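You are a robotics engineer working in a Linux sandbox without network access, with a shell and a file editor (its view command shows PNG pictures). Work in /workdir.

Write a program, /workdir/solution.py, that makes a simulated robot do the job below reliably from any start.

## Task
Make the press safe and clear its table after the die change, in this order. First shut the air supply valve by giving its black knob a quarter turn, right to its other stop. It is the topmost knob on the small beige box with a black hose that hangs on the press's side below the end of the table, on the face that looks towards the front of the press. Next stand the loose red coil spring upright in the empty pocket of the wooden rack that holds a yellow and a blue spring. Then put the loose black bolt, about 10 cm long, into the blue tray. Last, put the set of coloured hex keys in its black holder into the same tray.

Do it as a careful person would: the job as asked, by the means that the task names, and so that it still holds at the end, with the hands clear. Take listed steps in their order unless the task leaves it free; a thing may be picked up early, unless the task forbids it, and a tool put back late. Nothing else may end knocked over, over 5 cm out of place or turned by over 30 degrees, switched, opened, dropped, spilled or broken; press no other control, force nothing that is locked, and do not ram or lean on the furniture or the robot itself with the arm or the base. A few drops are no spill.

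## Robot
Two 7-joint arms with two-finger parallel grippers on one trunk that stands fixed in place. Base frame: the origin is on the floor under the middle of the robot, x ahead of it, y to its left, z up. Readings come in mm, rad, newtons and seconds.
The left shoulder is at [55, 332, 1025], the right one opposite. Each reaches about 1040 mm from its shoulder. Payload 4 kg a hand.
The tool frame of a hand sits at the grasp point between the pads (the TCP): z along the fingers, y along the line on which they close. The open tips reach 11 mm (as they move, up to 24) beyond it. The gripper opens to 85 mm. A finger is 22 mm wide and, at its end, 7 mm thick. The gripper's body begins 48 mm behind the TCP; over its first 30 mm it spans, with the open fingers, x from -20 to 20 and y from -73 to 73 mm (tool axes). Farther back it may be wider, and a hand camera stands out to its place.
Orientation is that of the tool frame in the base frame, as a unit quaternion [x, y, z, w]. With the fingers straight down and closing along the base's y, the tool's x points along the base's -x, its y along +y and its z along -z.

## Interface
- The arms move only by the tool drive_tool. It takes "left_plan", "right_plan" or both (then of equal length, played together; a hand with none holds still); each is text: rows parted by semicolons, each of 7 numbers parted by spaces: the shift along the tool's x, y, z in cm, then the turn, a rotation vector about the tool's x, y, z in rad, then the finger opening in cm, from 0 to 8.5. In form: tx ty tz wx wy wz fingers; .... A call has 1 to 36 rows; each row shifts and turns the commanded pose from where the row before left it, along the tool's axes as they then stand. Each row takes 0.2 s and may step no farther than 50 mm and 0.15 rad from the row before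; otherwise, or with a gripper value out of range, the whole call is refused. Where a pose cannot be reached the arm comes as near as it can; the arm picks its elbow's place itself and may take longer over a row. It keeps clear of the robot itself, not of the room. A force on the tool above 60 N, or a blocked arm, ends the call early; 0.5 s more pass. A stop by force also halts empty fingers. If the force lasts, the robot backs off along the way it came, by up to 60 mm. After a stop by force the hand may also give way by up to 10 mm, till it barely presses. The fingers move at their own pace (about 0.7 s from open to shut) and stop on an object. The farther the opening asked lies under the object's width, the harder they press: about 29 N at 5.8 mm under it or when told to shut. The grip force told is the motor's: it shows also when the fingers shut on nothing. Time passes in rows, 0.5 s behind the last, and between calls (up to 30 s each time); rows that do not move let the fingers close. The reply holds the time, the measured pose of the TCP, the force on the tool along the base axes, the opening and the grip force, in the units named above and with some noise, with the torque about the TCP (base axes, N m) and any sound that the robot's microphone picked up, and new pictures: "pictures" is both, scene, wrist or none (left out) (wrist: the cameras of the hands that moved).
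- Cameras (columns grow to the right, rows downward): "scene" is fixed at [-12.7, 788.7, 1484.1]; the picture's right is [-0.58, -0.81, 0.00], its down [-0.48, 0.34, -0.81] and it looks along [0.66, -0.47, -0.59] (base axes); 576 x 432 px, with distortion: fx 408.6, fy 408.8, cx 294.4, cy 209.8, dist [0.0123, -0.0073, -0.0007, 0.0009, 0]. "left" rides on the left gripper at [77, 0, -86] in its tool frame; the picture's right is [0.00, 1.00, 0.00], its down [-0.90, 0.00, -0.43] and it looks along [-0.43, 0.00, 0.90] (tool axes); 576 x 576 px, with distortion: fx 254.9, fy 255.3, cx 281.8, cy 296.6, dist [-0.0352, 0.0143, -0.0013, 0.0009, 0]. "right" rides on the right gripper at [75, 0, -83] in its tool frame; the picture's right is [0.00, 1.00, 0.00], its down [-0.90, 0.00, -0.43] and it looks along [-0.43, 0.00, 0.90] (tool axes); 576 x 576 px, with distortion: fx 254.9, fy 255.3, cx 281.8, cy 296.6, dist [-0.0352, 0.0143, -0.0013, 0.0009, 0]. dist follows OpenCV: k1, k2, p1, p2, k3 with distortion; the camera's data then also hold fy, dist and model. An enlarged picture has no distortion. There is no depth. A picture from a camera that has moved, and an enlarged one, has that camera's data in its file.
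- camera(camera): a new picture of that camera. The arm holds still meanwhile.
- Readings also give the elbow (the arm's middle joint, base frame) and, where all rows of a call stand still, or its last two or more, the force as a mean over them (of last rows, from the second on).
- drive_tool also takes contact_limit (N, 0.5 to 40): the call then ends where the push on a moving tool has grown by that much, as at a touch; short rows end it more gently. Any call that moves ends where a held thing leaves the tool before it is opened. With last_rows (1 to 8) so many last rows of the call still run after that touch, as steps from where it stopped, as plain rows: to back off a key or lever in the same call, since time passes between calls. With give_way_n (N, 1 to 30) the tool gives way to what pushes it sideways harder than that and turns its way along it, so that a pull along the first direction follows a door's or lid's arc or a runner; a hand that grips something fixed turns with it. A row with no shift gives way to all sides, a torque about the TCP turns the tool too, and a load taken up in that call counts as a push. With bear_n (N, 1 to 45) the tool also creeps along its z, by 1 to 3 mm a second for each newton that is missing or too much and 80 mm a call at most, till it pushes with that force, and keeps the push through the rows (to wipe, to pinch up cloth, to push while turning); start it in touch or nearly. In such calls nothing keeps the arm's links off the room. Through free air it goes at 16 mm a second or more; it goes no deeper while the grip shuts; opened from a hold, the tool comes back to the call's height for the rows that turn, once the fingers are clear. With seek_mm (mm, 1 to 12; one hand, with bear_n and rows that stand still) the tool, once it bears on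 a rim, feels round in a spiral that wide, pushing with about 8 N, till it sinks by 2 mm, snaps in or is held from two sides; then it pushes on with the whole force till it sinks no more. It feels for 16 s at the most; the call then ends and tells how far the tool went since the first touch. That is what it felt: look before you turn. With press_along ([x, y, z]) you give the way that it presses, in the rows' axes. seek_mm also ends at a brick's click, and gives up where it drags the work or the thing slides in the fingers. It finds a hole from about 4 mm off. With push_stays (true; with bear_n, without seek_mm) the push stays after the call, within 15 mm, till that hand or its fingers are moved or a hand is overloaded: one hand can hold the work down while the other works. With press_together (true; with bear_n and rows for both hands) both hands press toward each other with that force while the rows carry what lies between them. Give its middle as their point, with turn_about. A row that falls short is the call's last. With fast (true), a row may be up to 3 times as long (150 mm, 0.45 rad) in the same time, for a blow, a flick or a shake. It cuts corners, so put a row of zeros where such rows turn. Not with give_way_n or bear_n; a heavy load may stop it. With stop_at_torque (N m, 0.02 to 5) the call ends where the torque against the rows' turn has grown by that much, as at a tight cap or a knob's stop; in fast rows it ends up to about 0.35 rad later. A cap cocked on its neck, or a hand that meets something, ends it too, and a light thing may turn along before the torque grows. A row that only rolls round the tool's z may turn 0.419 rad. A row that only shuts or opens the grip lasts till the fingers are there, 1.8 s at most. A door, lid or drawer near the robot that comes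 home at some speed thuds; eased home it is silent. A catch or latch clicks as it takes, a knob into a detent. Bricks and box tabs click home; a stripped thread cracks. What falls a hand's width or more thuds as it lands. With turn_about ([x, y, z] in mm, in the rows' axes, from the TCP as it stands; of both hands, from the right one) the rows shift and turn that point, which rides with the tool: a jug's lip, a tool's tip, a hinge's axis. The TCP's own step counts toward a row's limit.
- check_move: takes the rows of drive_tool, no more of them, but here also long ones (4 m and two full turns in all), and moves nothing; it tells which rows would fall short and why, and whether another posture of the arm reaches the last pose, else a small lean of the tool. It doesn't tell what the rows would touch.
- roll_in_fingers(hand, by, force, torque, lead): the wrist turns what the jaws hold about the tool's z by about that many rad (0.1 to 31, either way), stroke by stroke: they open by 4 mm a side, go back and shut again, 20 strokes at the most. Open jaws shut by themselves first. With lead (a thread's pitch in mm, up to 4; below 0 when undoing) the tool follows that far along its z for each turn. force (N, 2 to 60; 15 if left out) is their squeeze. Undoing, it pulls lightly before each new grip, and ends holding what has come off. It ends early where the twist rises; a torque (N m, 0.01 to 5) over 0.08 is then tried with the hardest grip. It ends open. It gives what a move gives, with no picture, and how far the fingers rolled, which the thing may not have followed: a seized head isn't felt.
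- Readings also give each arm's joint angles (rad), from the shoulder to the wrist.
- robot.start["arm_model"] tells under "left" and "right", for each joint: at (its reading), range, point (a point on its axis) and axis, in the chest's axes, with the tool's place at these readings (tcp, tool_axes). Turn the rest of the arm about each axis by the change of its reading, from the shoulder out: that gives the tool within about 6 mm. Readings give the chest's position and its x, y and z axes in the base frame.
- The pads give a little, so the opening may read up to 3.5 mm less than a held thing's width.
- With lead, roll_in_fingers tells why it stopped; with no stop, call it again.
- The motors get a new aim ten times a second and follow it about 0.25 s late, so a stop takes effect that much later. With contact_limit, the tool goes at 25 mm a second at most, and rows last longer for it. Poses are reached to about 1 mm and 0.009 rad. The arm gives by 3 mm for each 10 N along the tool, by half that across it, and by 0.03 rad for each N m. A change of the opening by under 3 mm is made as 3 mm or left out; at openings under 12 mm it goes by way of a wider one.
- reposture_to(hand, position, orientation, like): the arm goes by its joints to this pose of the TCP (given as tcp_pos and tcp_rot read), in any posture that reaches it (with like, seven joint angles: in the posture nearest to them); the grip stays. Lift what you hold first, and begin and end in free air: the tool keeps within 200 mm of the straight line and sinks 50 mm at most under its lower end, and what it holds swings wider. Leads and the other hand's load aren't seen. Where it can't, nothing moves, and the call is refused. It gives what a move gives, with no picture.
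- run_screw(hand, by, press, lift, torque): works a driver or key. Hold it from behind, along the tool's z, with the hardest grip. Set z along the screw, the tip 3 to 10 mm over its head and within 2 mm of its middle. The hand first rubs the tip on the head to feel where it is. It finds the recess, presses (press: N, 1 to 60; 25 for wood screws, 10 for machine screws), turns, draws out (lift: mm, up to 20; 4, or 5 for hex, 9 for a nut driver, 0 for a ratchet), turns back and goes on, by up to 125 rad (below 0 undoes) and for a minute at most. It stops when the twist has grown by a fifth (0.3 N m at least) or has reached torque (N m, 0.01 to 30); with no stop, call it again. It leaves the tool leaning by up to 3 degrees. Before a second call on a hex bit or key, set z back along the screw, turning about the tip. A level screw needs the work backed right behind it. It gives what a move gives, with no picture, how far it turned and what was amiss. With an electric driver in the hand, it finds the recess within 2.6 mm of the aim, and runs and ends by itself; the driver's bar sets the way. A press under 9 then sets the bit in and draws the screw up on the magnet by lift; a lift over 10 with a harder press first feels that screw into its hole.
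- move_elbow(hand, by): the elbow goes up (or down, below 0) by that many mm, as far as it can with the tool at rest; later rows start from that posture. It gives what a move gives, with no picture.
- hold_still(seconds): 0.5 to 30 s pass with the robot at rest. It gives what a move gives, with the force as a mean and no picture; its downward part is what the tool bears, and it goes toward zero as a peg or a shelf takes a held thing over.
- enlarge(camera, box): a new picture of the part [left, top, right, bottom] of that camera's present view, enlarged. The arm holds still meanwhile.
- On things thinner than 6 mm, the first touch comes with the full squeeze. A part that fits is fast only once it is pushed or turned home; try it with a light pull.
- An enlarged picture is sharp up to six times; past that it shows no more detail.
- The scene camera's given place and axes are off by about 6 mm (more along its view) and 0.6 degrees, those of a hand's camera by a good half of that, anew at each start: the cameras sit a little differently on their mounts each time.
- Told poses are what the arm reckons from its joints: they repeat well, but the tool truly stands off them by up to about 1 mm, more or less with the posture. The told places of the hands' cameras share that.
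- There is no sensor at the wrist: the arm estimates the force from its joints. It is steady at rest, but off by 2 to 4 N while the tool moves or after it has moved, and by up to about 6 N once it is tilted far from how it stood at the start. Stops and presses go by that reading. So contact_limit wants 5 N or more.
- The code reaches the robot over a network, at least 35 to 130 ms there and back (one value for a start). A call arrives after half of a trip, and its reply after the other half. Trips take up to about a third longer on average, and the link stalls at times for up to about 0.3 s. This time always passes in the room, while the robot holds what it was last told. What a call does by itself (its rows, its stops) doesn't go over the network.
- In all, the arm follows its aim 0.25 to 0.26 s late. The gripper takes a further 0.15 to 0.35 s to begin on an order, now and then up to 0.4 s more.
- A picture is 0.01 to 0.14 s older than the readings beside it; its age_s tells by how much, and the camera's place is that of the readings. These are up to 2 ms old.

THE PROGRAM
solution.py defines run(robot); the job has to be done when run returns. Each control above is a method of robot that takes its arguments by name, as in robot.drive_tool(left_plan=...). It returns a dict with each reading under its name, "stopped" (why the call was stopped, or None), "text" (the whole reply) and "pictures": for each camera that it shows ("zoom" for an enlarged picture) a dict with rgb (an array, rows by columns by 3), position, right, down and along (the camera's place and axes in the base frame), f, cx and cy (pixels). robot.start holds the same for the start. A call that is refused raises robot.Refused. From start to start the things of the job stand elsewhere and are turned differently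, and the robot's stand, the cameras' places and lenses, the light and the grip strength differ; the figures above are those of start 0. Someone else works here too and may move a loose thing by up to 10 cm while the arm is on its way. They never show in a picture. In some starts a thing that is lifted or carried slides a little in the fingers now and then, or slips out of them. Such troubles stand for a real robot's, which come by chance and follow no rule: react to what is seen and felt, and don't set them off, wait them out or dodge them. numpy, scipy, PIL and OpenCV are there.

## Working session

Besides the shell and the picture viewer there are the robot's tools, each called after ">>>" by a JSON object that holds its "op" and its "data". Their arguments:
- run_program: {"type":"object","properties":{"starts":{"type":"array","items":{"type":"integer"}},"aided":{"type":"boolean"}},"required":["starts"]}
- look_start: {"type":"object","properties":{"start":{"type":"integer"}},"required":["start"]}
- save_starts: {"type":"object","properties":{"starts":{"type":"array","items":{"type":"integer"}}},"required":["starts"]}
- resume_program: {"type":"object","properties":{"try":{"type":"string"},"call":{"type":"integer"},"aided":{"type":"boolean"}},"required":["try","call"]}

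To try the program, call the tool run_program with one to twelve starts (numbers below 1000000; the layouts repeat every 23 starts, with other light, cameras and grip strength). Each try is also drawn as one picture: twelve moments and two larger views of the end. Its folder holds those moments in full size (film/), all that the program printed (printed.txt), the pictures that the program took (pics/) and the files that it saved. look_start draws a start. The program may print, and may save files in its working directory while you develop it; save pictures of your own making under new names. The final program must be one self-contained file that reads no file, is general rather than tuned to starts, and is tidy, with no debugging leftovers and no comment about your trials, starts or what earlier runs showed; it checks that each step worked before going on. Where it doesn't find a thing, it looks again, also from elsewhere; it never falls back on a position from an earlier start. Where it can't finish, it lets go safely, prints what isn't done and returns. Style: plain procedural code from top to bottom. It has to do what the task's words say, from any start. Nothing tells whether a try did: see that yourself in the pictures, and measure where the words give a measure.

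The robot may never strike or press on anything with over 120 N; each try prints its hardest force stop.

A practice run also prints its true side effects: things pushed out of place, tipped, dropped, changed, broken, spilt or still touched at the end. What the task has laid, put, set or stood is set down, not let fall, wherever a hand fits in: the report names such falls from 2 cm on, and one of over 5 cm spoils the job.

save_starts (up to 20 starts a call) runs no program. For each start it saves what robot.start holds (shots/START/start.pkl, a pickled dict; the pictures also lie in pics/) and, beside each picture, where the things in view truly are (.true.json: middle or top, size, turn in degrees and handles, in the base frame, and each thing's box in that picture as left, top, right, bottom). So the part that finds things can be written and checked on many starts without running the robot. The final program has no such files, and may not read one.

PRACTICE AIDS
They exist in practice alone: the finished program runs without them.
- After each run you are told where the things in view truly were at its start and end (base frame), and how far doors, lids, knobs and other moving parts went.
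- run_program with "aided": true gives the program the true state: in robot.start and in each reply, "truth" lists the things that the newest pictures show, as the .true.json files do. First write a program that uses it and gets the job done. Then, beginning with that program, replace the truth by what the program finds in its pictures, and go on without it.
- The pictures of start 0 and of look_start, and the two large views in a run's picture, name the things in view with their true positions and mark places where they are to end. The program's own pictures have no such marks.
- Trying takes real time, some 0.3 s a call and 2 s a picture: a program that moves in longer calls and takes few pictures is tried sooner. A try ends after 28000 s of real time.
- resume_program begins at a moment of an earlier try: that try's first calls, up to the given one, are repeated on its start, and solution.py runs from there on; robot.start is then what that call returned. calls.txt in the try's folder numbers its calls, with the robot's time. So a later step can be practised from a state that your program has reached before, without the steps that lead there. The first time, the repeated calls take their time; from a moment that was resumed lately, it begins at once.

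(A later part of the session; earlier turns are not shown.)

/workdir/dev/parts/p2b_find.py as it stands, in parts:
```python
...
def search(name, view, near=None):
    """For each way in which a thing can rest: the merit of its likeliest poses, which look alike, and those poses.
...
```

```bash
cd /workdir/runs; cat 020_start1/printed.txt; grep -v drive 020_start1/debug.txt | cut -c1-150
```

```text
move-spring/r/c2/t45 move-bolt/l/c5/t50 move-keys/l/c9/t65 move-tray/r/c3/t60 move-keys/r/c5/t30 move-tray/r/c3/t60   [7] picture survey
  [9] picture survey
  [11] picture survey
  [12] picture survey
  [14] picture survey
  [16] picture survey
     locate rack [0.55] ([823.0, -363.0, 922.0], -2, 'up 1.0') err 0.2 -2.6 0.0 yaw -2.3  5.5s
     press (array([626.44, -49.93]), np.float64(-0.01)) [0.59 1.   0.52 0.26 0.73 0.68 0.66 0.98] [(array([ 1.68, -0.55,  4.46]), array([-0.  , -0.01,
  [20] picture stock
     locate rack [0.58] ([823.0, -359.0, 922.0], 0, 'up 1.0') err -0.5 1.3 0.0 yaw 0.2  1.9s
     locate tray [0.44] ([984.0, 71.0, 938.0], 102, 'up 1.0') err 5.1 -0.4 0.0 yaw 1.0  0.9s
     locate spring [0.79, 0.39] ([885.0, -281.0, 945.0], -2, 'up 1.0') err 0.4 -1.2 0.0 yaw -0.0  1.8s
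     locate keys [0.68] ([950.0, -165.0, 914.0], -71, 'up 1.0') err -0.7 -0.0 0.0 yaw 0.5  6.8s
     locate bolt [0.62, 0.34] ([695.0, -98.0, 950.0], 56, 'up 1.0') err 0.8 -1.3 0.0 yaw 2.4  7.3s
  [30] picture valve back 130
     knob (array([627.3 , -46.97, 533.67]), np.float64(44.8)) (np.float64(0.6879596282003614), np.float64(0.8479504191498113), array([-0.8 ,  0.31]))
  [32] picture valve back 50
     knob (array([627.45, -45.95, 533.59]), np.float64(45.6)) (np.float64(0.7082282713924051), np.float64(0.850536416069394), array([-0.55,  1.04]))
NOTE ('knob', 92, 'stopped in row 35 (left hand): the torque grew by the amount')
  [39] picture valve back 80
     knob (array([627.44, -48.19, 533.46]), np.float64(-45.4)) (np.float64(0.6928447968307713), np.float64(0.8527517812434472), array([ 1.32, -0.12]))
  [49] picture stock
     locate rack [0.65] ([822.0, -358.0, 922.0], 1, 'up 1.0') err -0.7 1.6 0.0 yaw 0.5 moved 1 0.4s
     locate tray [0.51, 0.44] ([983.0, 71.0, 938.0], 102, 'up 1.0') err 4.8 -0.6 0.0 yaw 1.2 moved 1 0.9s
     locate spring [0.86] ([885.0, -281.0, 945.0], -2, 'up 1.0') err 0.6 -1.2 0.0 yaw -0.0 moved 0 0.3s
     locate keys [0.75] ([950.0, -165.0, 914.0], -71, 'up 1.0') err -1.0 0.1 0.0 yaw 0.9 moved 1 0.2s
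     locate bolt [0.68] ([695.0, -98.0, 950.0], 48, 'up 1.0') err 0.7 -1.6 0.0 yaw -6.5 moved 3 0.3s
PLAN move-spring/r/c2/t45 from [ 885.05 -280.74  900.  ] to [ 764.54 -358.91  911.5 ]
  [53] picture spring back 130 spring [ 885. -282.  945.] 160
     locate spring [0.87] ([886.0, -282.0, 945.0], -2, 'up 1.0') err -0.5 -0.4 0.0 yaw 0.0 moved 1 0.4s
  [55] picture spring back 50 spring [ 885. -282.  945.] 160
     locate spring [0.89] ([886.0, -282.0, 945.0], -3, 'up 1.0') err -0.4 -0.5 0.0 yaw 0.0 moved 0 0.3s
  [60] picture spring over spring [ 764. -359. 1075.] -172
     locate rack [0.44, 0.37] ([824.0, -360.0, 922.0], 0, 'up 1.0') err 0.7 0.5 0.0 yaw 0.2 moved 1 2.0s
  [67] picture spring left spring [ 767. -360.  957.] -163
     locate spring [0.55, 0.48, 0.14] ([769.0, -360.0, 956.0], 25, 'up 1.0') err -2.2 0.8 -0.5 yaw -0.0 moved 4 1.6s
  [70] picture stock
     locate rack [0.62] ([822.0, -358.0, 922.0], 0, 'up 1.0') err -0.7 1.5 0.0 yaw 0.2 moved 2 0.4s
     locate tray [0.5, 0.43] ([984.0, 71.0, 938.0], 102, 'up 1.0') err 4.9 -0.3 0.0 yaw 1.0 moved 0 1.0s
     locate spring [0.61] ([767.0, -359.0, 956.0], 25, 'up 1.0') err -0.7 -1.3 -0.5 yaw -0.0 moved 3 0.3s
     locate keys [0.75] ([950.0, -165.0, 914.0], -72, 'up 1.0') err -1.5 0.0 0.0 yaw 0.4 moved 1 0.2s
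     locate bolt [0.69] ([695.0, -98.0, 950.0], 47, 'up 1.0') err 0.8 -1.4 0.0 yaw -6.7 moved 3 0.3s
PLAN move-bolt/l/c5/t50 from [694.51 -98.13 900.  ] to [919.87  81.94 904.  ]
  [77] picture bolt back 130 bolt [693. -98. 950.] 54
     locate bolt [0.62] ([694.0, -99.0, 950.0], 54, 'up 1.0') err -0.1 -0.9 0.0 yaw -0.0 moved 2 0.3s
  [79] picture bolt back 50 bolt [693. -98. 950.] 54
     locate bolt [0.52, 0.45, 0.24] ([693.0, -99.0, 950.0], 54, 'up 1.0') err -0.2 -0.8 0.0 yaw 0.4 moved 0 5.8s
  [84] picture bolt over bolt [ 920.   80. 1043.] 92
     locate tray [0.62] ([985.0, 77.0, 938.0], 101, 'up 1.0') err -0.6 1.6 0.0 yaw 0.4 moved 7 0.3s
  [91] picture bolt left bolt [921.  88. 954.] 91
     locate bolt [0.76] ([923.0, 89.0, 954.0], 91, 'up 1.0') err 1.1 -2.2 0.0 yaw 0.5 moved 2 0.3s
  [96] picture stock
     locate rack [0.62] ([823.0, -358.0, 922.0], 0, 'up 1.0') err -0.2 1.5 0.0 yaw 0.3 moved 1 0.3s
     locate tray [0.5, 0.43] ([984.0, 71.0, 938.0], 102, 'up 1.0') err 5.2 -0.3 0.0 yaw 1.3 moved 8 0.8s
     locate spring [0.62] ([767.0, -358.0, 956.0], 25, 'up 1.0') err -0.7 -1.4 -0.5 yaw 0.0 moved 3 0.3s
     locate keys [0.75] ([950.0, -164.0, 914.0], -71, 'up 1.0') err -1.9 0.2 0.0 yaw 0.6 moved 1 0.2s
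     locate bolt [0.67] ([924.0, 91.0, 954.0], 106, 'up 1.0') err 2.6 -2.6 0.0 yaw 15.3 BAD moved 7 0.3s
PLAN move-keys/l/c9/t65 from [ 949.75 -165.3   900.  ] to [ 741.41 -219.95  900.  ]
  [103] picture keys back 130 keys [ 950. -166.  914.] -72
     locate keys [0.8] ([951.0, -168.0, 914.0], -72, 'up 1.0') err 2.1 0.6 0.0 yaw 0.4 moved 3 0.2s
  [105] picture keys back 50 keys [ 950. -166.  914.] -72
     locate keys [0.8] ([952.0, -167.0, 914.0], -71, 'up 1.0') err 2.0 1.4 0.0 yaw 0.6 moved 1 0.2s
  [116] picture keys left keys [ 748. -221.  914.] -15
     locate keys [0.65] ([748.0, -221.0, 914.0], -15, 'up 1.0') err -0.2 -0.2 0.0 yaw 0.3 moved 7 0.2s
  [121] picture stock
     locate rack [0.62] ([822.0, -359.0, 922.0], 0, 'up 1.0') err -0.5 1.2 0.0 yaw 0.0 moved 2 0.4s
     locate tray [0.51, 0.43] ([983.0, 71.0, 938.0], 102, 'up 1.0') err 5.1 -0.5 0.0 yaw 0.9 moved 7 0.9s
     locate spring [0.62] ([767.0, -359.0, 956.0], 25, 'up 1.0') err -0.7 -0.8 -0.5 yaw 0.0 moved 2 0.3s
     locate keys [0.6] ([745.0, -220.0, 914.0], -16, 'up 1.0') err -3.0 0.2 0.0 yaw -1.3 moved 4 0.2s
     locate bolt [0.67] ([924.0, 91.0, 954.0], 106, 'up 1.0') err 2.5 -2.9 0.0 yaw 14.6 BAD moved 6 0.3s
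PLAN move-tray/r/c3/t60 from [984.5   76.89 900.  ] to [750.96  76.93 900.  ]
  [126] picture tray back 130 tray [983.  76. 938.] -79
     locate tray [0.59] ([985.0, 75.0, 938.0], 102, 'up 1.0') err 1.8 1.7 0.0 yaw 0.7 moved 3 0.4s
  [128] picture tray back 50 tray [983.  76. 938.] -79
     locate tray [0.55, 0.48] ([984.0, 75.0, 938.0], 102, 'up 1.0') err 1.2 0.8 0.0 yaw 0.6 moved 1 1.4s
  [137] picture tray left tray [749.  80. 938.] -80
     locate tray [0.66] ([750.0, 78.0, 938.0], 100, 'up 1.0') err 1.8 0.9 0.0 yaw 0.2 moved 2 0.3s
  [140] picture stock
     locate rack [0.62] ([823.0, -358.0, 922.0], 0, 'up 1.0') err 0.0 1.7 0.0 yaw 0.1 moved 1 0.4s
     locate tray [0.54, 0.47] ([757.0, 76.0, 938.0], 101, 'up 1.0') err 5.5 7.6 0.0 yaw 0.5 moved 8 0.9s
     locate spring [0.62] ([767.0, -359.0, 956.0], 25, 'up 1.0') err -0.8 -1.1 -0.5 yaw -0.0 moved 2 0.3s
     locate keys [0.6] ([746.0, -220.0, 914.0], -16, 'up 1.0') err -2.6 0.4 0.0 yaw -1.4 moved 3 0.2s
     locate bolt [0.69] ([688.0, 97.0, 954.0], 70, 'up 1.0') err 4.5 -1.5 -0.0 yaw -20.4 BAD moved 11 0.3s
PLAN move-keys/r/c5/t30 from [ 747.8  -221.17  900.  ] to [777.6   95.49 904.  ]
  [144] picture keys back 130 keys [ 748. -221.  914.] -15
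     locate keys [0.73] ([747.0, -221.0, 914.0], -16, 'up 1.0') err -1.4 0.0 0.0 yaw -0.7 moved 2 0.2s
  [146] picture keys back 50 keys [ 748. -221.  914.] -15
     locate keys [0.76] ([748.0, -221.0, 914.0], -16, 'up 1.0') err -0.2 -0.1 0.0 yaw -0.8 moved 1 0.2s
  [151] picture keys over keys [ 779.   96. 1004.] 30
     locate tray [0.49, 0.42] ([750.0, 80.0, 938.0], 100, 'up 1.0') err 0.1 0.9 0.0 yaw 0.1 moved 2 1.1s
  [158] picture keys left keys [778.  98. 918.] 30
     locate keys [0.85] ([778.0, 98.0, 918.0], 30, 'up 1.0') err -0.0 0.2 -0.0 yaw -0.4 moved 1 0.2s
  [160] picture stock
     locate rack [0.62] ([823.0, -357.0, 922.0], 0, 'up 1.0') err -0.4 2.9 0.0 yaw 0.5 moved 3 0.5s
     locate tray [0.53, 0.46] ([757.0, 77.0, 938.0], 100, 'up 1.0') err 4.4 7.2 0.0 yaw 0.1 moved 8 0.9s
     locate spring [0.62] ([767.0, -357.0, 956.0], 25, 'up 1.0') err -1.1 -2.6 -0.5 yaw 0.0 moved 4 0.3s
     locate keys [0.76] ([776.0, 97.0, 918.0], 32, 'up 1.0') err -2.5 -0.0 -0.0 yaw 1.6 moved 3 0.2s
     locate bolt [0.68] ([689.0, 97.0, 954.0], 68, 'up 1.0') err 5.0 -1.5 -0.0 yaw -22.4 BAD moved 2 0.3s
PLAN move-tray/r/c3/t60 from [749.93  80.11 900.  ] to [984.03  75.   900.  ]
  [165] picture tray back 130 tray [749.  80. 938.] -80
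     locate tray [0.59] ([751.0, 78.0, 938.0], 100, 'up 1.0') err 2.1 2.0 0.0 yaw 0.3 moved 3 0.3s
  [167] picture tray back 50 tray [749.  80. 938.] -80
     locate tray [0.55, 0.48] ([750.0, 78.0, 938.0], 100, 'up 1.0') err 1.7 0.5 0.0 yaw 0.5 moved 2 0.9s
  [176] picture tray left tray [974.  74. 938.] -77
     locate tray [0.64] ([975.0, 73.0, 938.0], 103, 'up 1.0') err 1.7 0.9 0.0 yaw -0.1 moved 10 0.3s
```

```bash
cd /workdir/dev; cat > an.py <<'E'
import sys,glob,re
for d in sorted(glob.glob('/workdir/runs/'+sys.argv[1]+'*'),key=lambda s:int(s.split('start')[1].split('_')[0])):
    try: L=open(d+'/debug.txt').read().split('\n')
    except FileNotFoundError: continue
    print('==',d.split('/')[-1],open(d+'/printed.txt').read()[:400].strip())
    tag=''
    for l in L:
        if 'picture' in l: tag=' '.join(l.split()[0:1]+l.split()[2:5])
        m=re.search(r'locate (\w+) (\[.*?\]) (None|\(.*?\)) ?(err (\S+) (\S+) (\S+) yaw (\S+))?',l)
        if m:
            bad=m[3]=='None' or 'up 1.0' not in l
            if m[4]:
                e=[float(m[i]) for i in (5,6,7,8)]
                lim=3.5 if 'back 50' in tag or ('over' in tag and m[1]=='rack') else 10
                bad|= (e[0]**2+e[1]**2+e[2]**2)**.5>lim or (abs(e[3])>8 and (m[1]!='bolt' or 'back 50' in tag))
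            mv=re.search(r'moved (\d+)',l)
            if mv and int(mv[1])>12: bad=True
            if bad: print('  ',tag,'|',re.sub(r"\.0\b|'|up 1.0",'',l.strip()[7:]))
        if 'knob None' in l or 'press None' in l or 'TILTED' in l or 'REFUSED' in l: print('  ',tag,l.strip()[:110])
E
python an.py 020
```

```text
== 020_start1 move-spring/r/c2/t45 move-bolt/l/c5/t50 move-keys/l/c9/t65 move-tray/r/c3/t60 move-keys/r/c5/t30 move-tray/r/c3/t60
== 020_start19 move-spring/l/c2/t30 move-bolt/l/c5/t30 move-keys/l/c5/t35 move-keys/l/c5/t35 move-keys/l/c5/t30
   [90] keys back 50 | keys [0.14, 0.58] ([844, 456, 914], 174, ) err -17.7 4.2 0 yaw -1.2 BAD moved 80 3.3s
   [94] keys back 130 | keys [0.81] ([826, 463, 914], 175, ) err -0.7 0.1 0 yaw 0.1 moved 20 0.2s
```

>>> {"op": "run_program", "data": {"starts": [23,25,26,27,28,29,30,31,32,33,34,35], "aided": true}}

```text
start 23: the program ran to its end; ended at 284 s after 128 calls; force stops 0; side effects: none; picture: runs/021_start23/film.png
truly, at the start (base frame, mm): air supply valve middle [504.0, 311.0, 533.0], turned to 45.0 degrees (shut -45.0, open 45.0); die spring middle [848.0, 349.0, 945.0], turned -134.0 degrees; free spring pocket top [831.0, 180.0, 911.0], turned 135.0 degrees; short slot bolt middle [494.0, 515.0, 950.0], turned 121.0 degrees; parts tray middle [706.0, 621.0, 937.0], turned -116.0 degrees; hex key set middle [938.0, 486.0, 914.0], turned 27.0 degrees
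truly, at the end (base frame, mm): air supply valve middle [504.0, 311.0, 533.0], turned to -45.0 degrees (shut -45.0, open 45.0); die spring middle [832.0, 180.0, 957.0], turned -120.0 degrees; free spring pocket top [831.0, 180.0, 911.0], turned 135.0 degrees; short slot bolt middle [772.0, 616.0, 954.0], turned 160.0 degrees; parts tray middle [706.0, 621.0, 937.0], turned -116.0 degrees; hex key set middle [678.0, 634.0, 918.0], turned 24.0 degrees
truly, parts that move: air supply valve turns from -45 (shut) to 45 (open) degrees: 45 at the start, -45 to 45 on the way, -45 at the end
move-spring/l/c2/t30 move-bolt/l/c5/t45 move-keys/l/c6/t65 move-keys/l/c5/t15

start 25: the program ran to its end; ended at 428 s after 190 calls; force stops 0; side effects: none; picture: runs/021_start25/film.png
truly, at the start (base frame, mm): air supply valve middle [626.0, -87.0, 533.0], turned to 45.0 degrees (shut -45.0, open 45.0); die spring middle [736.0, -232.0, 945.0], turned -11.0 degrees; free spring pocket top [765.0, -410.0, 911.0], turned 90.0 degrees; short slot bolt middle [771.0, -46.0, 950.0], turned -179.0 degrees; parts tray middle [946.0, -2.0, 937.0], turned 17.0 degrees; hex key set middle [990.0, -369.0, 914.0], turned -72.0 degrees
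truly, at the end (base frame, mm): air supply valve middle [626.0, -87.0, 533.0], turned to -45.0 degrees (shut -45.0, open 45.0); die spring middle [764.0, -410.0, 957.0], turned -25.0 degrees; free spring pocket top [765.0, -410.0, 911.0], turned 90.0 degrees; short slot bolt middle [908.0, 48.0, 954.0], turned -159.0 degrees; parts tray middle [951.0, -1.0, 937.0], turned 19.0 degrees; hex key set middle [962.0, -29.0, 918.0], turned 19.0 degrees
truly, parts that move: air supply valve turns from -45 (shut) to 45 (open) degrees: 45 at the start, -45 to 45 on the way, -45 at the end
move-spring/r/c2/t30 move-bolt/l/c5/t45 drag-keys/r/c8/t56 move-keys/r/c6/t50 move-tray/r/c3/t55 move-keys/r/c5/t35 move-tray/r/c3/t55

start 26: the program ran to its end; ended at 500 s after 241 calls; force stops 0; side effects: none; picture: runs/021_start26/film.png
truly, at the start (base frame, mm): air supply valve middle [576.0, -86.0, 533.0], turned to 45.0 degrees (shut -45.0, open 45.0); die spring middle [695.0, -492.0, 945.0], turned 69.0 degrees; free spring pocket top [715.0, -410.0, 911.0], turned 90.0 degrees; short slot bolt middle [676.0, -144.0, 950.0], turned 140.0 degrees; parts tray middle [908.0, 12.0, 937.0], turned 4.0 degrees; hex key set middle [896.0, -225.0, 914.0], turned 148.0 degrees
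truly, at the end (base frame, mm): air supply valve middle [576.0, -86.0, 533.0], turned to -45.0 degrees (shut -45.0, open 45.0); die spring middle [716.0, -410.0, 957.0], turned 63.0 degrees; free spring pocket top [715.0, -410.0, 911.0], turned 90.0 degrees; short slot bolt middle [889.0, -51.0, 954.0], turned 166.0 degrees; parts tray middle [908.0, 10.0, 937.0], turned 4.0 degrees; hex key set middle [907.0, 40.0, 918.0], turned -176.0 degrees
truly, parts that move: air supply valve turns from -45 (shut) to 45 (open) degrees: 45 at the start, -45 to 45 on the way, -45 at the end
move-spring/r/c2/t30 move-bolt/l/c5/t40 SLIP move-bolt/r/c5/t45 move-keys/r/c4/t50 move-tray/l/c3/t45 move-keys/r/c5/t35 SLIP move-keys/r/c5/t35 SLIP move-keys/r/c5/t35 SLIP move-keys/r/c5/t35 move-tray/l/c3/t45

start 27: the program ran to its end; ended at 370 s after 170 calls; force stops 0; side effects: none; picture: runs/021_start27/film.png
truly, at the start (base frame, mm): air supply valve middle [626.0, -36.0, 533.0], turned to 45.0 degrees (shut -45.0, open 45.0); die spring middle [721.0, -188.0, 945.0], turned 91.0 degrees; free spring pocket top [765.0, -360.0, 911.0], turned 90.0 degrees; short slot bolt middle [717.0, -56.0, 950.0], turned 50.0 degrees; parts tray middle [914.0, 38.0, 937.0], turned 109.0 degrees; hex key set middle [848.0, -220.0, 914.0], turned 142.0 degrees
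truly, at the end (base frame, mm): air supply valve middle [626.0, -36.0, 533.0], turned to -45.0 degrees (shut -45.0, open 45.0); die spring middle [763.0, -360.0, 957.0], turned 64.0 degrees; free spring pocket top [765.0, -360.0, 911.0], turned 90.0 degrees; short slot bolt middle [861.0, -8.0, 954.0], turned 29.0 degrees; parts tray middle [909.0, 35.0, 937.0], turned 109.0 degrees; hex key set middle [941.0, 31.0, 918.0], turned 178.0 degrees
truly, parts that move: air supply valve turns from -45 (shut) to 45 (open) degrees: 45 at the start, -45 to 45 on the way, -45 at the end
move-spring/r/c2/t30 SLIP move-spring/r/c2/t30 move-bolt/r/c5/t45 move-tray/r/c3/t50 move-keys/r/c6/t30 move-keys/r/c5/t30 move-keys/r/c5/t30 move-tray/r/c3/t50

start 28: the program ran to its end; ended at 377 s after 164 calls; force stops 0; side effects: none; picture: runs/021_start28/film.png
truly, at the start (base frame, mm): air supply valve middle [504.0, 311.0, 533.0], turned to 45.0 degrees (shut -45.0, open 45.0); die spring middle [746.0, 210.0, 945.0], turned -7.0 degrees; free spring pocket top [831.0, 180.0, 911.0], turned 135.0 degrees; short slot bolt middle [672.0, 394.0, 950.0], turned 60.0 degrees; parts tray middle [780.0, 680.0, 937.0], turned -48.0 degrees; hex key set middle [943.0, 400.0, 914.0], turned 102.0 degrees
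truly, at the end (base frame, mm): air supply valve middle [504.0, 311.0, 533.0], turned to -45.0 degrees (shut -45.0, open 45.0); die spring middle [829.0, 178.0, 957.0], turned 26.0 degrees; free spring pocket top [831.0, 180.0, 911.0], turned 135.0 degrees; short slot bolt middle [750.0, 620.0, 954.0], turned 52.0 degrees; parts tray middle [781.0, 682.0, 937.0], turned -47.0 degrees; hex key set middle [804.0, 327.0, 909.0], turned 135.0 degrees
truly, parts that move: air supply valve turns from -45 (shut) to 45 (open) degrees: 45 at the start, -45 to 45 on the way, -45 at the end; right run button slides from 0 (shut) to 6 (open) mm: -0 at the start, -0 to -0 on the way, -0 at the end; left run button slides from 0 (shut) to 6 (open) mm: -0 at the start, -0 to -0 on the way, -0 at the end
move-spring/l/c2/t30 move-bolt/l/c5/t30 drag-keys/l/c5/t44 move-tray/l/c3/t25 move-keys/l/c6/t40 SLIP Not done: putting the hex keys into the tray. Reason: could not find the keys.
move-tray/l/c3/t25

start 29: the program ran to its end; ended at 413 s after 182 calls; force stops 0; side effects: none; picture: runs/021_start29/film.png
truly, at the start (base frame, mm): air supply valve middle [626.0, -86.0, 533.0], turned to 45.0 degrees (shut -45.0, open 45.0); die spring middle [904.0, -312.0, 945.0], turned -82.0 degrees; free spring pocket top [765.0, -410.0, 911.0], turned 90.0 degrees; short slot bolt middle [760.0, 74.0, 950.0], turned 1.0 degrees; parts tray middle [1007.0, -14.0, 937.0], turned -62.0 degrees; hex key set middle [985.0, -222.0, 914.0], turned -94.0 degrees
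truly, at the end (base frame, mm): air supply valve middle [626.0, -86.0, 533.0], turned to -45.0 degrees (shut -45.0, open 45.0); die spring middle [765.0, -410.0, 957.0], turned -73.0 degrees; free spring pocket top [765.0, -410.0, 911.0], turned 90.0 degrees; short slot bolt middle [943.0, -20.0, 954.0], turned -5.0 degrees; parts tray middle [1007.0, -13.0, 937.0], turned -62.0 degrees; hex key set middle [1034.0, 1.0, 918.0], turned -152.0 degrees
truly, parts that move: air supply valve turns from -45 (shut) to 45 (open) degrees: 45 at the start, -45 to 45 on the way, -45 at the end
move-spring/r/c2/t40 move-bolt/r/c6/t55 drag-keys/r/c5/t56 move-keys/r/c6/t55 move-keys/r/c5/t55 move-tray/r/c4/t55 move-keys/r/c7/t25 move-tray/r/c4/t55

start 30: the program ran to its end; ended at 277 s after 120 calls; force stops 0; side effects: none; picture: runs/021_start30/film.png
truly, at the start (base frame, mm): air supply valve middle [504.0, 311.0, 533.0], turned to 45.0 degrees (shut -45.0, open 45.0); die spring middle [795.0, 403.0, 945.0], turned 36.0 degrees; free spring pocket top [831.0, 180.0, 911.0], turned 135.0 degrees; short slot bolt middle [580.0, 371.0, 950.0], turned 125.0 degrees; parts tray middle [765.0, 702.0, 937.0], turned 66.0 degrees; hex key set middle [761.0, 288.0, 914.0], turned 63.0 degrees
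truly, at the end (base frame, mm): air supply valve middle [504.0, 311.0, 533.0], turned to -45.0 degrees (shut -45.0, open 45.0); die spring middle [828.0, 180.0, 957.0], turned 48.0 degrees; free spring pocket top [831.0, 180.0, 911.0], turned 135.0 degrees; short slot bolt middle [813.0, 657.0, 954.0], turned 157.0 degrees; parts tray middle [765.0, 702.0, 937.0], turned 66.0 degrees; hex key set middle [751.0, 707.0, 918.0], turned 36.0 degrees
truly, parts that move: air supply valve turns from -45 (shut) to 45 (open) degrees: 45 at the start, -45 to 45 on the way, -45 at the end; right run button slides from 0 (shut) to 6 (open) mm: -0 at the start, -0 to -0 on the way, -0 at the end; press emergency stop slides from 0 (shut) to 8 (open) mm: 0 at the start, 0 to 0 on the way, 0 at the end
move-spring/l/c2/t35 move-bolt/l/c5/t35 SLIP move-bolt/l/c5/t35 move-keys/l/c5/t25

start 31: the program ran to its end; ended at 512 s after 240 calls; force stops 0; side effects: none; picture: runs/021_start31/film.png
truly, at the start (base frame, mm): air supply valve middle [626.0, -36.0, 533.0], turned to 45.0 degrees (shut -45.0, open 45.0); die spring middle [790.0, -248.0, 945.0], turned -91.0 degrees; free spring pocket top [765.0, -360.0, 911.0], turned 90.0 degrees; short slot bolt middle [734.0, -12.0, 950.0], turned 54.0 degrees; parts tray middle [1015.0, 49.0, 937.0], turned 103.0 degrees; hex key set middle [965.0, -285.0, 914.0], turned -104.0 degrees
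truly, at the end (base frame, mm): air supply valve middle [626.0, -36.0, 533.0], turned to -45.0 degrees (shut -45.0, open 45.0); die spring middle [764.0, -360.0, 957.0], turned -116.0 degrees; free spring pocket top [765.0, -360.0, 911.0], turned 90.0 degrees; short slot bolt middle [958.0, 56.0, 954.0], turned 74.0 degrees; parts tray middle [1017.0, 48.0, 937.0], turned 104.0 degrees; hex key set middle [1045.0, 67.0, 918.0], turned -136.0 degrees
truly, parts that move: air supply valve turns from -45 (shut) to 45 (open) degrees: 45 at the start, -45 to 45 on the way, -45 at the end
move-spring/r/c2/t30 SLIP move-spring/r/c2/t30 move-bolt/l/c6/t55 SLIP move-bolt/l/c6/t55 drag-keys/r/c6/t60 move-keys/r/c6/t55 move-tray/r/c4/t60 move-keys/r/c6/t35 SLIP move-keys/r/c6/t35 move-tray/r/c4/t60

start 32: the program ran to its end; ended at 417 s after 188 calls; force stops 0; side effects: none; picture: runs/021_start32/film.png
truly, at the start (base frame, mm): air supply valve middle [576.0, -137.0, 533.0], turned to 45.0 degrees (shut -45.0, open 45.0); die spring middle [656.0, -294.0, 945.0], turned -2.0 degrees; free spring pocket top [714.0, -460.0, 911.0], turned 90.0 degrees; short slot bolt middle [674.0, 5.0, 950.0], turned -65.0 degrees; parts tray middle [943.0, -48.0, 937.0], turned -40.0 degrees; hex key set middle [818.0, -297.0, 914.0], turned 19.0 degrees
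truly, at the end (base frame, mm): air supply valve middle [576.0, -137.0, 533.0], turned to -45.0 degrees (shut -45.0, open 45.0); die spring middle [712.0, -460.0, 957.0], turned -16.0 degrees; free spring pocket top [714.0, -460.0, 911.0], turned 90.0 degrees; short slot bolt middle [873.0, -82.0, 954.0], turned -62.0 degrees; parts tray middle [928.0, -51.0, 937.0], turned -41.0 degrees; hex key set middle [956.0, -37.0, 918.0], turned 10.0 degrees
truly, parts that move: air supply valve turns from -45 (shut) to 45 (open) degrees: 45 at the start, -45 to 45 on the way, -45 at the end
move-spring/r/c2/t30 move-bolt/r/c5/t40 move-tray/l/c4/t50 move-keys/r/c6/t30 move-keys/r/c6/t30 move-keys/r/c8/t15 move-keys/r/c6/t35 move-tray/l/c4/t50

start 33: the program ran to its end; ended at 254 s after 111 calls; force stops 0; side effects: none; picture: runs/021_start33/film.png
truly, at the start (base frame, mm): air supply valve middle [504.0, 311.0, 533.0], turned to 45.0 degrees (shut -45.0, open 45.0); die spring middle [814.0, 421.0, 945.0], turned 129.0 degrees; free spring pocket top [831.0, 180.0, 911.0], turned 135.0 degrees; short slot bolt middle [614.0, 461.0, 950.0], turned 6.0 degrees; parts tray middle [758.0, 693.0, 937.0], turned 178.0 degrees; hex key set middle [708.0, 346.0, 914.0], turned -128.0 degrees
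truly, at the end (base frame, mm): air supply valve middle [504.0, 311.0, 533.0], turned to -45.0 degrees (shut -45.0, open 45.0); die spring middle [831.0, 179.0, 957.0], turned 140.0 degrees; free spring pocket top [831.0, 180.0, 911.0], turned 135.0 degrees; short slot bolt middle [739.0, 755.0, 954.0], turned 5.0 degrees; parts tray middle [758.0, 693.0, 937.0], turned 178.0 degrees; hex key set middle [757.0, 677.0, 918.0], turned -143.0 degrees
truly, parts that move: air supply valve turns from -45 (shut) to 45 (open) degrees: 45 at the start, -45 to 45 on the way, -45 at the end; right run button slides from 0 (shut) to 6 (open) mm: -0 at the start, -0 to -0 on the way, -0 at the end
move-spring/l/c2/t30 move-bolt/l/c5/t30 move-keys/l/c5/t20 move-keys/l/c5/t20

start 34: the program ran to its end; ended at 356 s after 174 calls; force stops 0; side effects: none; picture: runs/021_start34/film.png
truly, at the start (base frame, mm): air supply valve middle [676.0, -86.0, 533.0], turned to 45.0 degrees (shut -45.0, open 45.0); die spring middle [753.0, -270.0, 945.0], turned -180.0 degrees; free spring pocket top [815.0, -410.0, 911.0], turned 90.0 degrees; short slot bolt middle [760.0, -9.0, 950.0], turned -171.0 degrees; parts tray middle [941.0, -21.0, 937.0], turned 174.0 degrees; hex key set middle [837.0, -270.0, 914.0], turned 80.0 degrees
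truly, at the end (base frame, mm): air supply valve middle [676.0, -86.0, 533.0], turned to -45.0 degrees (shut -45.0, open 45.0); die spring middle [814.0, -411.0, 957.0], turned 172.0 degrees; free spring pocket top [815.0, -410.0, 911.0], turned 90.0 degrees; short slot bolt middle [918.0, -80.0, 954.0], turned -178.0 degrees; parts tray middle [948.0, -23.0, 937.0], turned 174.0 degrees; hex key set middle [955.0, 7.0, 918.0], turned 5.0 degrees
truly, parts that move: air supply valve turns from -45 (shut) to 45 (open) degrees: 45 at the start, -45 to 45 on the way, -45 at the end
move-spring/r/c2/t30 move-bolt/r/c5/t45 move-keys/r/c5/t40 move-tray/l/c3/t55 move-keys/r/c5/t30 move-tray/l/c3/t55

start 35: the program ran to its end; ended at 221 s after 103 calls; force stops 0; side effects: none; picture: runs/021_start35/film.png
truly, at the start (base frame, mm): air supply valve middle [504.0, 311.0, 533.0], turned to 45.0 degrees (shut -45.0, open 45.0); die spring middle [754.0, 231.0, 945.0], turned -135.0 degrees; free spring pocket top [831.0, 180.0, 911.0], turned 135.0 degrees; short slot bolt middle [574.0, 364.0, 950.0], turned -124.0 degrees; parts tray middle [765.0, 673.0, 937.0], turned -14.0 degrees; hex key set middle [815.0, 324.0, 914.0], turned -173.0 degrees
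truly, at the end (base frame, mm): air supply valve middle [504.0, 311.0, 533.0], turned to -45.0 degrees (shut -45.0, open 45.0); die spring middle [830.0, 177.0, 957.0], turned -109.0 degrees; free spring pocket top [831.0, 180.0, 911.0], turned 135.0 degrees; short slot bolt middle [758.0, 738.0, 954.0], turned -106.0 degrees; parts tray middle [765.0, 673.0, 937.0], turned -14.0 degrees; hex key set middle [762.0, 658.0, 918.0], turned -164.0 degrees
truly, parts that move: air supply valve turns from -45 (shut) to 45 (open) degrees: 45 at the start, -45 to 45 on the way, -45 at the end; right run button slides from 0 (shut) to 6 (open) mm: -0 at the start, -0 to -0 on the way, -0 at the end
move-spring/l/c2/t30 move-bolt/l/c5/t30 move-keys/l/c5/t25
```

```bash
cd /workdir/dev; python an.py 021 | cut -c1-170; grep -A40 "PLAN move-keys" ../runs/021_start28/debug.txt | cut -c1-220 | head -60
```

```text
== 021_start23 move-spring/l/c2/t30 move-bolt/l/c5/t45 move-keys/l/c6/t65 move-keys/l/c5/t15
   [19] stock | keys [0.54] ([924, 482, 914], 27, ) err -14 2.4 0 yaw -0.4 BAD  6.0s
   [43] stock | keys [0.61] ([925, 483, 914], 27, ) err -13.2 2.9 0 yaw 0.2 BAD moved 1 0.3s
   [66] stock | keys [0.61] ([925, 482, 914], 27, ) err -13.4 2.7 0 yaw -0.5 BAD moved 1 0.3s
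   [87] stock | keys [0.61] ([926, 483, 914], 27, ) err -12.5 2.7 0 yaw -0.3 BAD moved 2 0.2s
   [93] keys back 50 | keys [0.64] ([930, 484, 914], 27, ) err -8.5 1.8 0 yaw -0.2 moved 1 0.3s
   [104] keys left keys | keys [0.66] ([745, 249, 914], 14, ) err 0.9 1 0 yaw -0.7 moved 13 0.3s
== 021_start25 move-spring/r/c2/t30 move-bolt/l/c5/t45 drag-keys/r/c8/t56 move-keys/r/c6/t50 move-tray/r/c3/t55 move-keys/r/c5/t35 move-tray/r/c3/t55
   [139] tray back 50 | tray [0.45, 0.38] ([943, -4, 938], 19, ) err -3.5 -1.5 0 yaw 2 moved 2 1.0s
   [178] tray back 50 | tray [0.47, 0.4] ([850, -5, 938], 17, ) err -7 0.5 0 yaw -0 moved 7 1.0s
== 021_start26 move-spring/r/c2/t30 move-bolt/l/c5/t40 SLIP move-bolt/r/c5/t45 move-keys/r/c4/t50 move-tray/l/c3/t45 move-keys/r/c5/t35 SLIP move-keys/r/c5/t35 SLIP move-
   [183] keys left keys | keys [0.77] ([699, -279, 914], 168, ) err -0.4 -1 0 yaw 0.4 moved 18 0.2s
== 021_start27 move-spring/r/c2/t30 SLIP move-spring/r/c2/t30 move-bolt/r/c5/t45 move-tray/r/c3/t50 move-keys/r/c6/t30 move-keys/r/c5/t30 move-keys/r/c5/t30 move-tray/r/c
   [62] spring left spring | spring [0.23, 0.81, 0.26] ([738, -245, 945], 38, ) err 1.6 -1.2 0 yaw -0 moved 60 2.1s
   [128] keys back 50 | keys [0.16, 0.65] ([798, -219, 914], 146, ) err -8.6 -6.2 0 yaw 0.9 BAD moved 55 4.8s
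   [132] keys back 130 | keys [0.15, 0.72] ([762, -220, 914], 147, ) err -2.2 -1.1 0 yaw 0.3 moved 36 5.1s
== 021_start28 move-spring/l/c2/t30 move-bolt/l/c5/t30 drag-keys/l/c5/t44 move-tray/l/c3/t25 move-keys/l/c6/t40 SLIP Not done: putting the hex keys into the tray. Reason:
move-tray/l/c3/t25
   [84] stock | bolt [0.57, 0.49, 0.45] ([757, 632, 954], 53, ) err 12.6 2.7 -0 yaw 2.1 BAD moved 14 6.6s
   [99] stock | bolt [0.59] ([757, 633, 954], 55, ) err 13.6 2.9 -0 yaw 4.3 BAD moved 2 0.4s
   [124] keys back 50 TILTED {'name': 'hex key set', 'centre': [804.0, 327.0, 909.0], 'size': [105.0, 36.0, 28.0], 'yaw': 135.0, 'ti
   [130] keys left keys TILTED {'name': 'hex key set', 'centre': [804.0, 327.0, 909.0], 'size': [105.0, 36.0, 28.0], 'yaw': 135.0, 'ti
   [130] keys left keys | keys [0.1, 0.24] None   5.0s
   [130] keys left keys TILTED {'name': 'hex key set', 'centre': [804.0, 327.0, 909.0], 'size': [105.0, 36.0, 28.0], 'yaw': 135.0, 'ti
   [133] stock TILTED {'name': 'hex key set', 'centre': [804.0, 327.0, 909.0], 'size': [105.0, 36.0, 28.0], 'yaw': 135.0, 'ti
   [133] stock TILTED {'name': 'hex key set', 'centre': [804.0, 327.0, 909.0], 'size': [105.0, 36.0, 28.0], 'yaw': 135.0, 'ti
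   [133] stock TILTED {'name': 'hex key set', 'centre': [804.0, 327.0, 909.0], 'size': [105.0, 36.0, 28.0], 'yaw': 135.0, 'ti
   [133] stock TILTED {'name': 'hex key set', 'centre': [804.0, 327.0, 909.0], 'size': [105.0, 36.0, 28.0], 'yaw': 135.0, 'ti
   [133] stock | keys [0.25] None   4.4s
   [133] stock TILTED {'name': 'hex key set', 'centre': [804.0, 327.0, 909.0], 'size': [105.0, 36.0, 28.0], 'yaw': 135.0, 'ti
   [133] stock TILTED {'name': 'hex key set', 'centre': [804.0, 327.0, 909.0], 'size': [105.0, 36.0, 28.0], 'yaw': 135.0, 'ti
   [135] stock TILTED {'name': 'hex key set', 'centre': [804.0, 327.0, 909.0], 'size': [105.0, 36.0, 28.0], 'yaw': 135.0, 'ti
   [135] stock | keys [0.28] None   4.2s
   [135] stock TILTED {'name': 'hex key set', 'centre': [804.0, 327.0, 909.0], 'size': [105.0, 36.0, 28.0], 'yaw': 135.0, 'ti
   [137] stock TILTED {'name': 'hex key set', 'centre': [804.0, 327.0, 909.0], 'size': [105.0, 36.0, 28.0], 'yaw': 135.0, 'ti
   [137] stock | keys [0.33] None   2.8s
   [137] stock TILTED {'name': 'hex key set', 'centre': [804.0, 327.0, 909.0], 'size': [105.0, 36.0, 28.0], 'yaw': 135.0, 'ti
   [140] stock TILTED {'name': 'hex key set', 'centre': [804.0, 327.0, 909.0], 'size': [105.0, 36.0, 28.0], 'yaw': 135.0, 'ti
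   [140] stock | keys [0.23] None   4.2s
   [140] stock TILTED {'name': 'hex key set', 'centre': [804.0, 327.0, 909.0], 'size': [105.0, 36.0, 28.0], 'yaw': 135.0, 'ti
   [142] stock TILTED {'name': 'hex key set', 'centre': [804.0, 327.0, 909.0], 'size': [105.0, 36.0, 28.0], 'yaw': 135.0, 'ti
   [142] stock | keys [0.32] None   3.2s
   [142] stock TILTED {'name': 'hex key set', 'centre': [804.0, 327.0, 909.0], 'size': [105.0, 36.0, 28.0], 'yaw': 135.0, 'ti
   [144] stock TILTED {'name': 'hex key set', 'centre': [804.0, 327.0, 909.0], 'size': [105.0, 36.0, 28.0], 'yaw': 135.0, 'ti
   [144] stock | keys [0.3] None   4.6s
   [144] stock TILTED {'name': 'hex key set', 'centre': [804.0, 327.0, 909.0], 'size': [105.0, 36.0, 28.0], 'yaw': 135.0, 'ti
   [146] stock TILTED {'name': 'hex key set', 'centre': [804.0, 327.0, 909.0], 'size': [105.0, 36.0, 28.0], 'yaw': 135.0, 'ti
   [146] stock TILTED {'name': 'hex key set', 'centre': [804.0, 327.0, 909.0], 'size': [105.0, 36.0, 28.0], 'yaw': 135.0, 'ti
   [146] stock TILTED {'name': 'hex key set', 'centre': [804.0, 327.0, 909.0], 'size': [105.0, 36.0, 28.0], 'yaw': 135.0, 'ti
   [146] stock TILTED {'name': 'hex key set', 'centre': [804.0, 327.0, 909.0], 'size': [105.0, 36.0, 28.0], 'yaw': 135.0, 'ti
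   [146] stock | keys [0.25] None   4.3s
   [146] stock TILTED {'name': 'hex key set', 'centre': [804.0, 327.0, 909.0], 'size': [105.0, 36.0, 28.0], 'yaw': 135.0, 'ti
   [146] stock TILTED {'name': 'hex key set', 'centre': [804.0, 327.0, 909.0], 'size': [105.0, 36.0, 28.0], 'yaw': 135.0, 'ti
   [150] tray back 130 TILTED {'name': 'hex key set', 'centre': [804.0, 327.0, 909.0], 'size': [105.0, 36.0, 28.0], 'yaw': 135.0, 'ti
   [150] tray back 130 TILTED {'name': 'hex key set', 'centre': [804.0, 327.0, 909.0], 'size': [105.0, 36.0, 28.0], 'yaw': 135.0, 'ti
   [152] tray back 50 TILTED {'name': 'hex key set', 'centre': [804.0, 327.0, 909.0], 'size': [105.0, 36.0, 28.0], 'yaw': 135.0, 'ti
   [152] tray back 50 TILTED {'name': 'hex key set', 'centre': [804.0, 327.0, 909.0], 'size': [105.0, 36.0, 28.0], 'yaw': 135.0, 'ti
   [161] tray left tray TILTED {'name': 'hex key set', 'centre': [804.0, 327.0, 909.0], 'size': [105.0, 36.0, 28.0], 'yaw': 135.0, 'ti
== 021_start29 move-spring/r/c2/t40 move-bolt/r/c6/t55 drag-keys/r/c5/t56 move-keys/r/c6/t55 move-keys/r/c5/t55 move-tray/r/c4/t55 move-keys/r/c7/t25 move-tray/r/c4/t55
   [96] keys back 50 | keys [0.09, 0.64] ([919, -206, 914], -104, ) err 1.5 4.9 0 yaw 0.9 moved 77 4.1s
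   [103] keys back 130 | keys [0.21, 0.72] ([894, -199, 914], -105, ) err 2.5 -0.1 0 yaw -0.2 moved 27 5.0s
== 021_start30 move-spring/l/c2/t35 move-bolt/l/c5/t35 SLIP move-bolt/l/c5/t35 move-keys/l/c5/t25
== 021_start31 move-spring/r/c2/t30 SLIP move-spring/r/c2/t30 move-bolt/l/c6/t55 SLIP move-bolt/l/c6/t55 drag-keys/r/c6/t60 move-keys/r/c6/t55 move-tray/r/c4/t60 move-key
   [138] keys back 50 | keys [0.46, 0.39] ([968, -282, 914], -103, ) err -3.8 2.1 0 yaw 1.1 moved 6 3.6s
   [175] tray back 50 | tray [0.61] ([1022, 48, 938], 103, ) err -2.9 -7 0 yaw 0.4 moved 7 0.3s
   [193] keys back 50 | keys [0.78] ([750, -218, 914], -179, ) err -3.7 1 0 yaw -0.1 moved 1 0.3s
   [228] tray back 50 | tray [0.6] ([806, -10, 938], 104, ) err -3.2 -5.7 0 yaw 0.6 moved 0 0.3s
== 021_start32 move-spring/r/c2/t30 move-bolt/r/c5/t40 move-tray/l/c4/t50 move-keys/r/c6/t30 move-keys/r/c6/t30 move-keys/r/c8/t15 move-keys/r/c6/t35 move-tray/l/c4/t50
   [23] stock | keys [0.42] None   7.5s
   [53] stock | keys [0.41] None   5.7s
   [73] stock | keys [0.42] None   6.2s
   [93] stock | keys [0.41] None   5.4s
   [124] keys back 50 | keys [0.19, 0.6] ([807, -319, 914], 17, ) err 6 7.4 0 yaw -0.1 moved 26 4.1s
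   [128] keys back 130 | keys [0.18, 0.48] ([786, -362, 914], 16, ) err 0.5 -0.2 0 yaw -1.4 moved 49 4.9s
== 021_start33 move-spring/l/c2/t30 move-bolt/l/c5/t30 move-keys/l/c5/t20 move-keys/l/c5/t20
   [50] spring back 50 | spring [0.89] ([805, 420, 945], 4, ) err 5.3 7.9 0 yaw -0 moved 1 0.3s
   [55] spring over spring | rack [0.51, 0.44] ([863, 218, 922], 45, ) err -8.8 4.5 0 yaw 0.1 moved 4 2.8s
   [70] bolt back 50 | bolt [0.76] ([605, 460, 950], 7, ) err -9.4 -0.4 0 yaw 1 moved 4 0.3s
   [84] stock | bolt [0.62] ([729, 758, 954], 0, ) err -9.4 4.3 -0 yaw -5 BAD moved 7 0.4s
   [90] keys back 50 | keys [0.73] ([703, 339, 914], -128, ) err 9 0.1 0 yaw -0.4 moved 3 0.3s
   [96] keys back 50 | keys [0.73] ([703, 338, 914], -128, ) err 9.4 0.4 0 yaw -0.3 moved 1 0.4s
== 021_start34 move-spring/r/c2/t30 move-bolt/r/c5/t45 move-keys/r/c5/t40 move-tray/l/c3/t55 move-keys/r/c5/t30 move-tray/l/c3/t55
   [117] tray back 50 | tray [0.49, 0.42] ([945, -21, 938], 174, ) err -4.1 -0.7 0 yaw 0.3 moved 5 1.3s
== 021_start35 move-spring/l/c2/t30 move-bolt/l/c5/t30 move-keys/l/c5/t25
PLAN move-keys/l/c6/t40 from [830.68 364.67 900.  ] to [784.2 630.8 904. ]
  [118] 278.9 drive l [ 568.3  407.3 1197. ] w64.0 g0.0 F[-0.3, 0.8, -0.4]  
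  [121] 284.7 drive l [ 805.   390.3 1051.1] w64.0 g0.2 F[-0.4, -0.3, -0.2]  
  [122] picture keys back 130 keys [831. 364. 914.] 121
     locate keys [0.74] ([830.0, 364.0, 914.0], 120, 'up 1.0') err 0.1 1.0 0.0 yaw -0.9 moved 2 0.2s
  [123] 286.6 drive l [822.9 368.3 976.4] w64.0 g0.3 F[0.0, 1.7, 0.6]  
  [124] picture keys back 50 keys [831. 364. 914.] 121
     locate keys [0.75] ([830.0, 363.0, 914.0], 121, 'up 1.0') err -0.5 1.1 0.0 yaw -0.4 moved 1 0.2s
  [125] 289.6 drive l [833.9 354.9 927.9] w64.0 g0.0 F[0.4, 1.0, -0.3]  
  [126] 291.4 drive l [833.9 354.9 929.1] w36.0 g21.6 F[0.0, 0.7, 1.6]  
  [127] 293.0 drive l [ 833.9  355.4 1021. ] w0.0 g14.3 F[-1.8, -0.9, 0.0] stopped in row 5 (left hand): the held thing left the tool; the commanded pose is now the  
  [128] 294.4 drive l [ 813.6  379.1 1105.8] w0.0 g14.2 F[0.3, 0.1, -1.1]  
  [129] 296.1 drive l [ 813.3  378.2 1105.9] w85.2 g0.0 F[0.8, -1.3, -0.5]  
   TILTED {'name': 'hex key set', 'centre': [804.0, 327.0, 909.0], 'size': [105.0, 36.0, 28.0], 'yaw': 135.0, 'tilt': 146, 'foot_top_z': [887.0, 930.0]}
  [130] picture keys left keys [804. 327. 901.] 135
   TILTED {'name': 'hex key set', 'centre': [804.0, 327.0, 909.0], 'size': [105.0, 36.0, 28.0], 'yaw': 135.0, 'tilt': 146, 'foot_top_z': [887.0, 930.0]}
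     locate keys [0.1, 0.24] None   5.0s
   TILTED {'name': 'hex key set', 'centre': [804.0, 327.0, 909.0], 'size': [105.0, 36.0, 28.0], 'yaw': 135.0, 'tilt': 146, 'foot_top_z': [887.0, 930.0]}
  [133] picture stock
   TILTED {'name': 'hex key set', 'centre': [804.0, 327.0, 909.0], 'size': [105.0, 36.0, 28.0], 'yaw': 135.0, 'tilt': 146, 'foot_top_z': [887.0, 930.0]}
     locate rack [0.62] ([867.0, 224.0, 922.0], 45, 'up 1.0') err -1.0 5.5 0.0 yaw 0.3 moved 5 0.3s
   TILTED {'name': 'hex key set', 'centre': [804.0, 327.0, 909.0], 'size': [105.0, 36.0, 28.0], 'yaw': 135.0, 'tilt': 146, 'foot_top_z': [887.0, 930.0]}
     locate tray [0.61] ([751.0, 634.0, 938.0], 104, 'up 1.0') err -1.1 -0.5 0.0 yaw 0.2 moved 2 0.3s
   TILTED {'name': 'hex key set', 'centre': [804.0, 327.0, 909.0], 'size': [105.0, 36.0, 28.0], 'yaw': 135.0, 'tilt': 146, 'foot_top_z': [887.0, 930.0]}
     locate spring [0.65] ([826.0, 182.0, 956.0], 0, 'up 1.0') err -1.2 5.3 -0.5 yaw 0.0 moved 4 0.3s
   TILTED {'name': 'hex key set', 'centre': [804.0, 327.0, 909.0], 'size': [105.0, 36.0, 28.0], 'yaw': 135.0, 'tilt': 146, 'foot_top_z': [887.0, 930.0]}
     locate keys [0.25] None   4.4s
   TILTED {'name': 'hex key set', 'centre': [804.0, 327.0, 909.0], 'size': [105.0, 36.0, 28.0], 'yaw': 135.0, 'tilt': 146, 'foot_top_z': [887.0, 930.0]}
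     locate bolt [0.61] ([700.0, 602.0, 954.0], 20, 'up 1.0') err 7.6 5.4 -0.0 yaw -3.5 moved 5 0.3s
   TILTED {'name': 'hex key set', 'centre': [804.0, 327.0, 909.0], 'size': [105.0, 36.0, 28.0], 'yaw': 135.0, 'tilt': 146, 'foot_top_z': [887.0, 930.0]}
  [135] picture stock
   TILTED {'name': 'hex key set', 'centre': [804.0, 327.0, 909.0], 'size': [105.0, 36.0, 28.0], 'yaw': 135.0, 'tilt': 146, 'foot_top_z': [887.0, 930.0]}
     locate keys [0.28] None   4.2s
   TILTED {'name': 'hex key set', 'centre': [804.0, 327.0, 909.0], 'size': [105.0, 36.0, 28.0], 'yaw': 135.0, 'tilt': 146, 'foot_top_z': [887.0, 930.0]}
  [137] picture stock
   TILTED {'name': 'hex key set', 'centre': [804.0, 327.0, 909.0], 'size': [105.0, 36.0, 28.0], 'yaw': 135.0, 'tilt': 146, 'foot_top_z': [887.0, 930.0]}
     locate keys [0.33] None   2.8s
   TILTED {'name': 'hex key set', 'centre': [804.0, 327.0, 909.0], 'size': [105.0, 36.0, 28.0], 'yaw': 135.0, 'tilt': 146, 'foot_top_z': [887.0, 930.0]}
  [140] picture stock
   TILTED {'name': 'hex key set', 'centre': [804.0, 327.0, 909.0], 'size': [105.0, 36.0, 28.0], 'yaw': 135.0, 'tilt': 146, 'foot_top_z': [887.0, 930.0]}
     locate keys [0.23] None   4.2s
```

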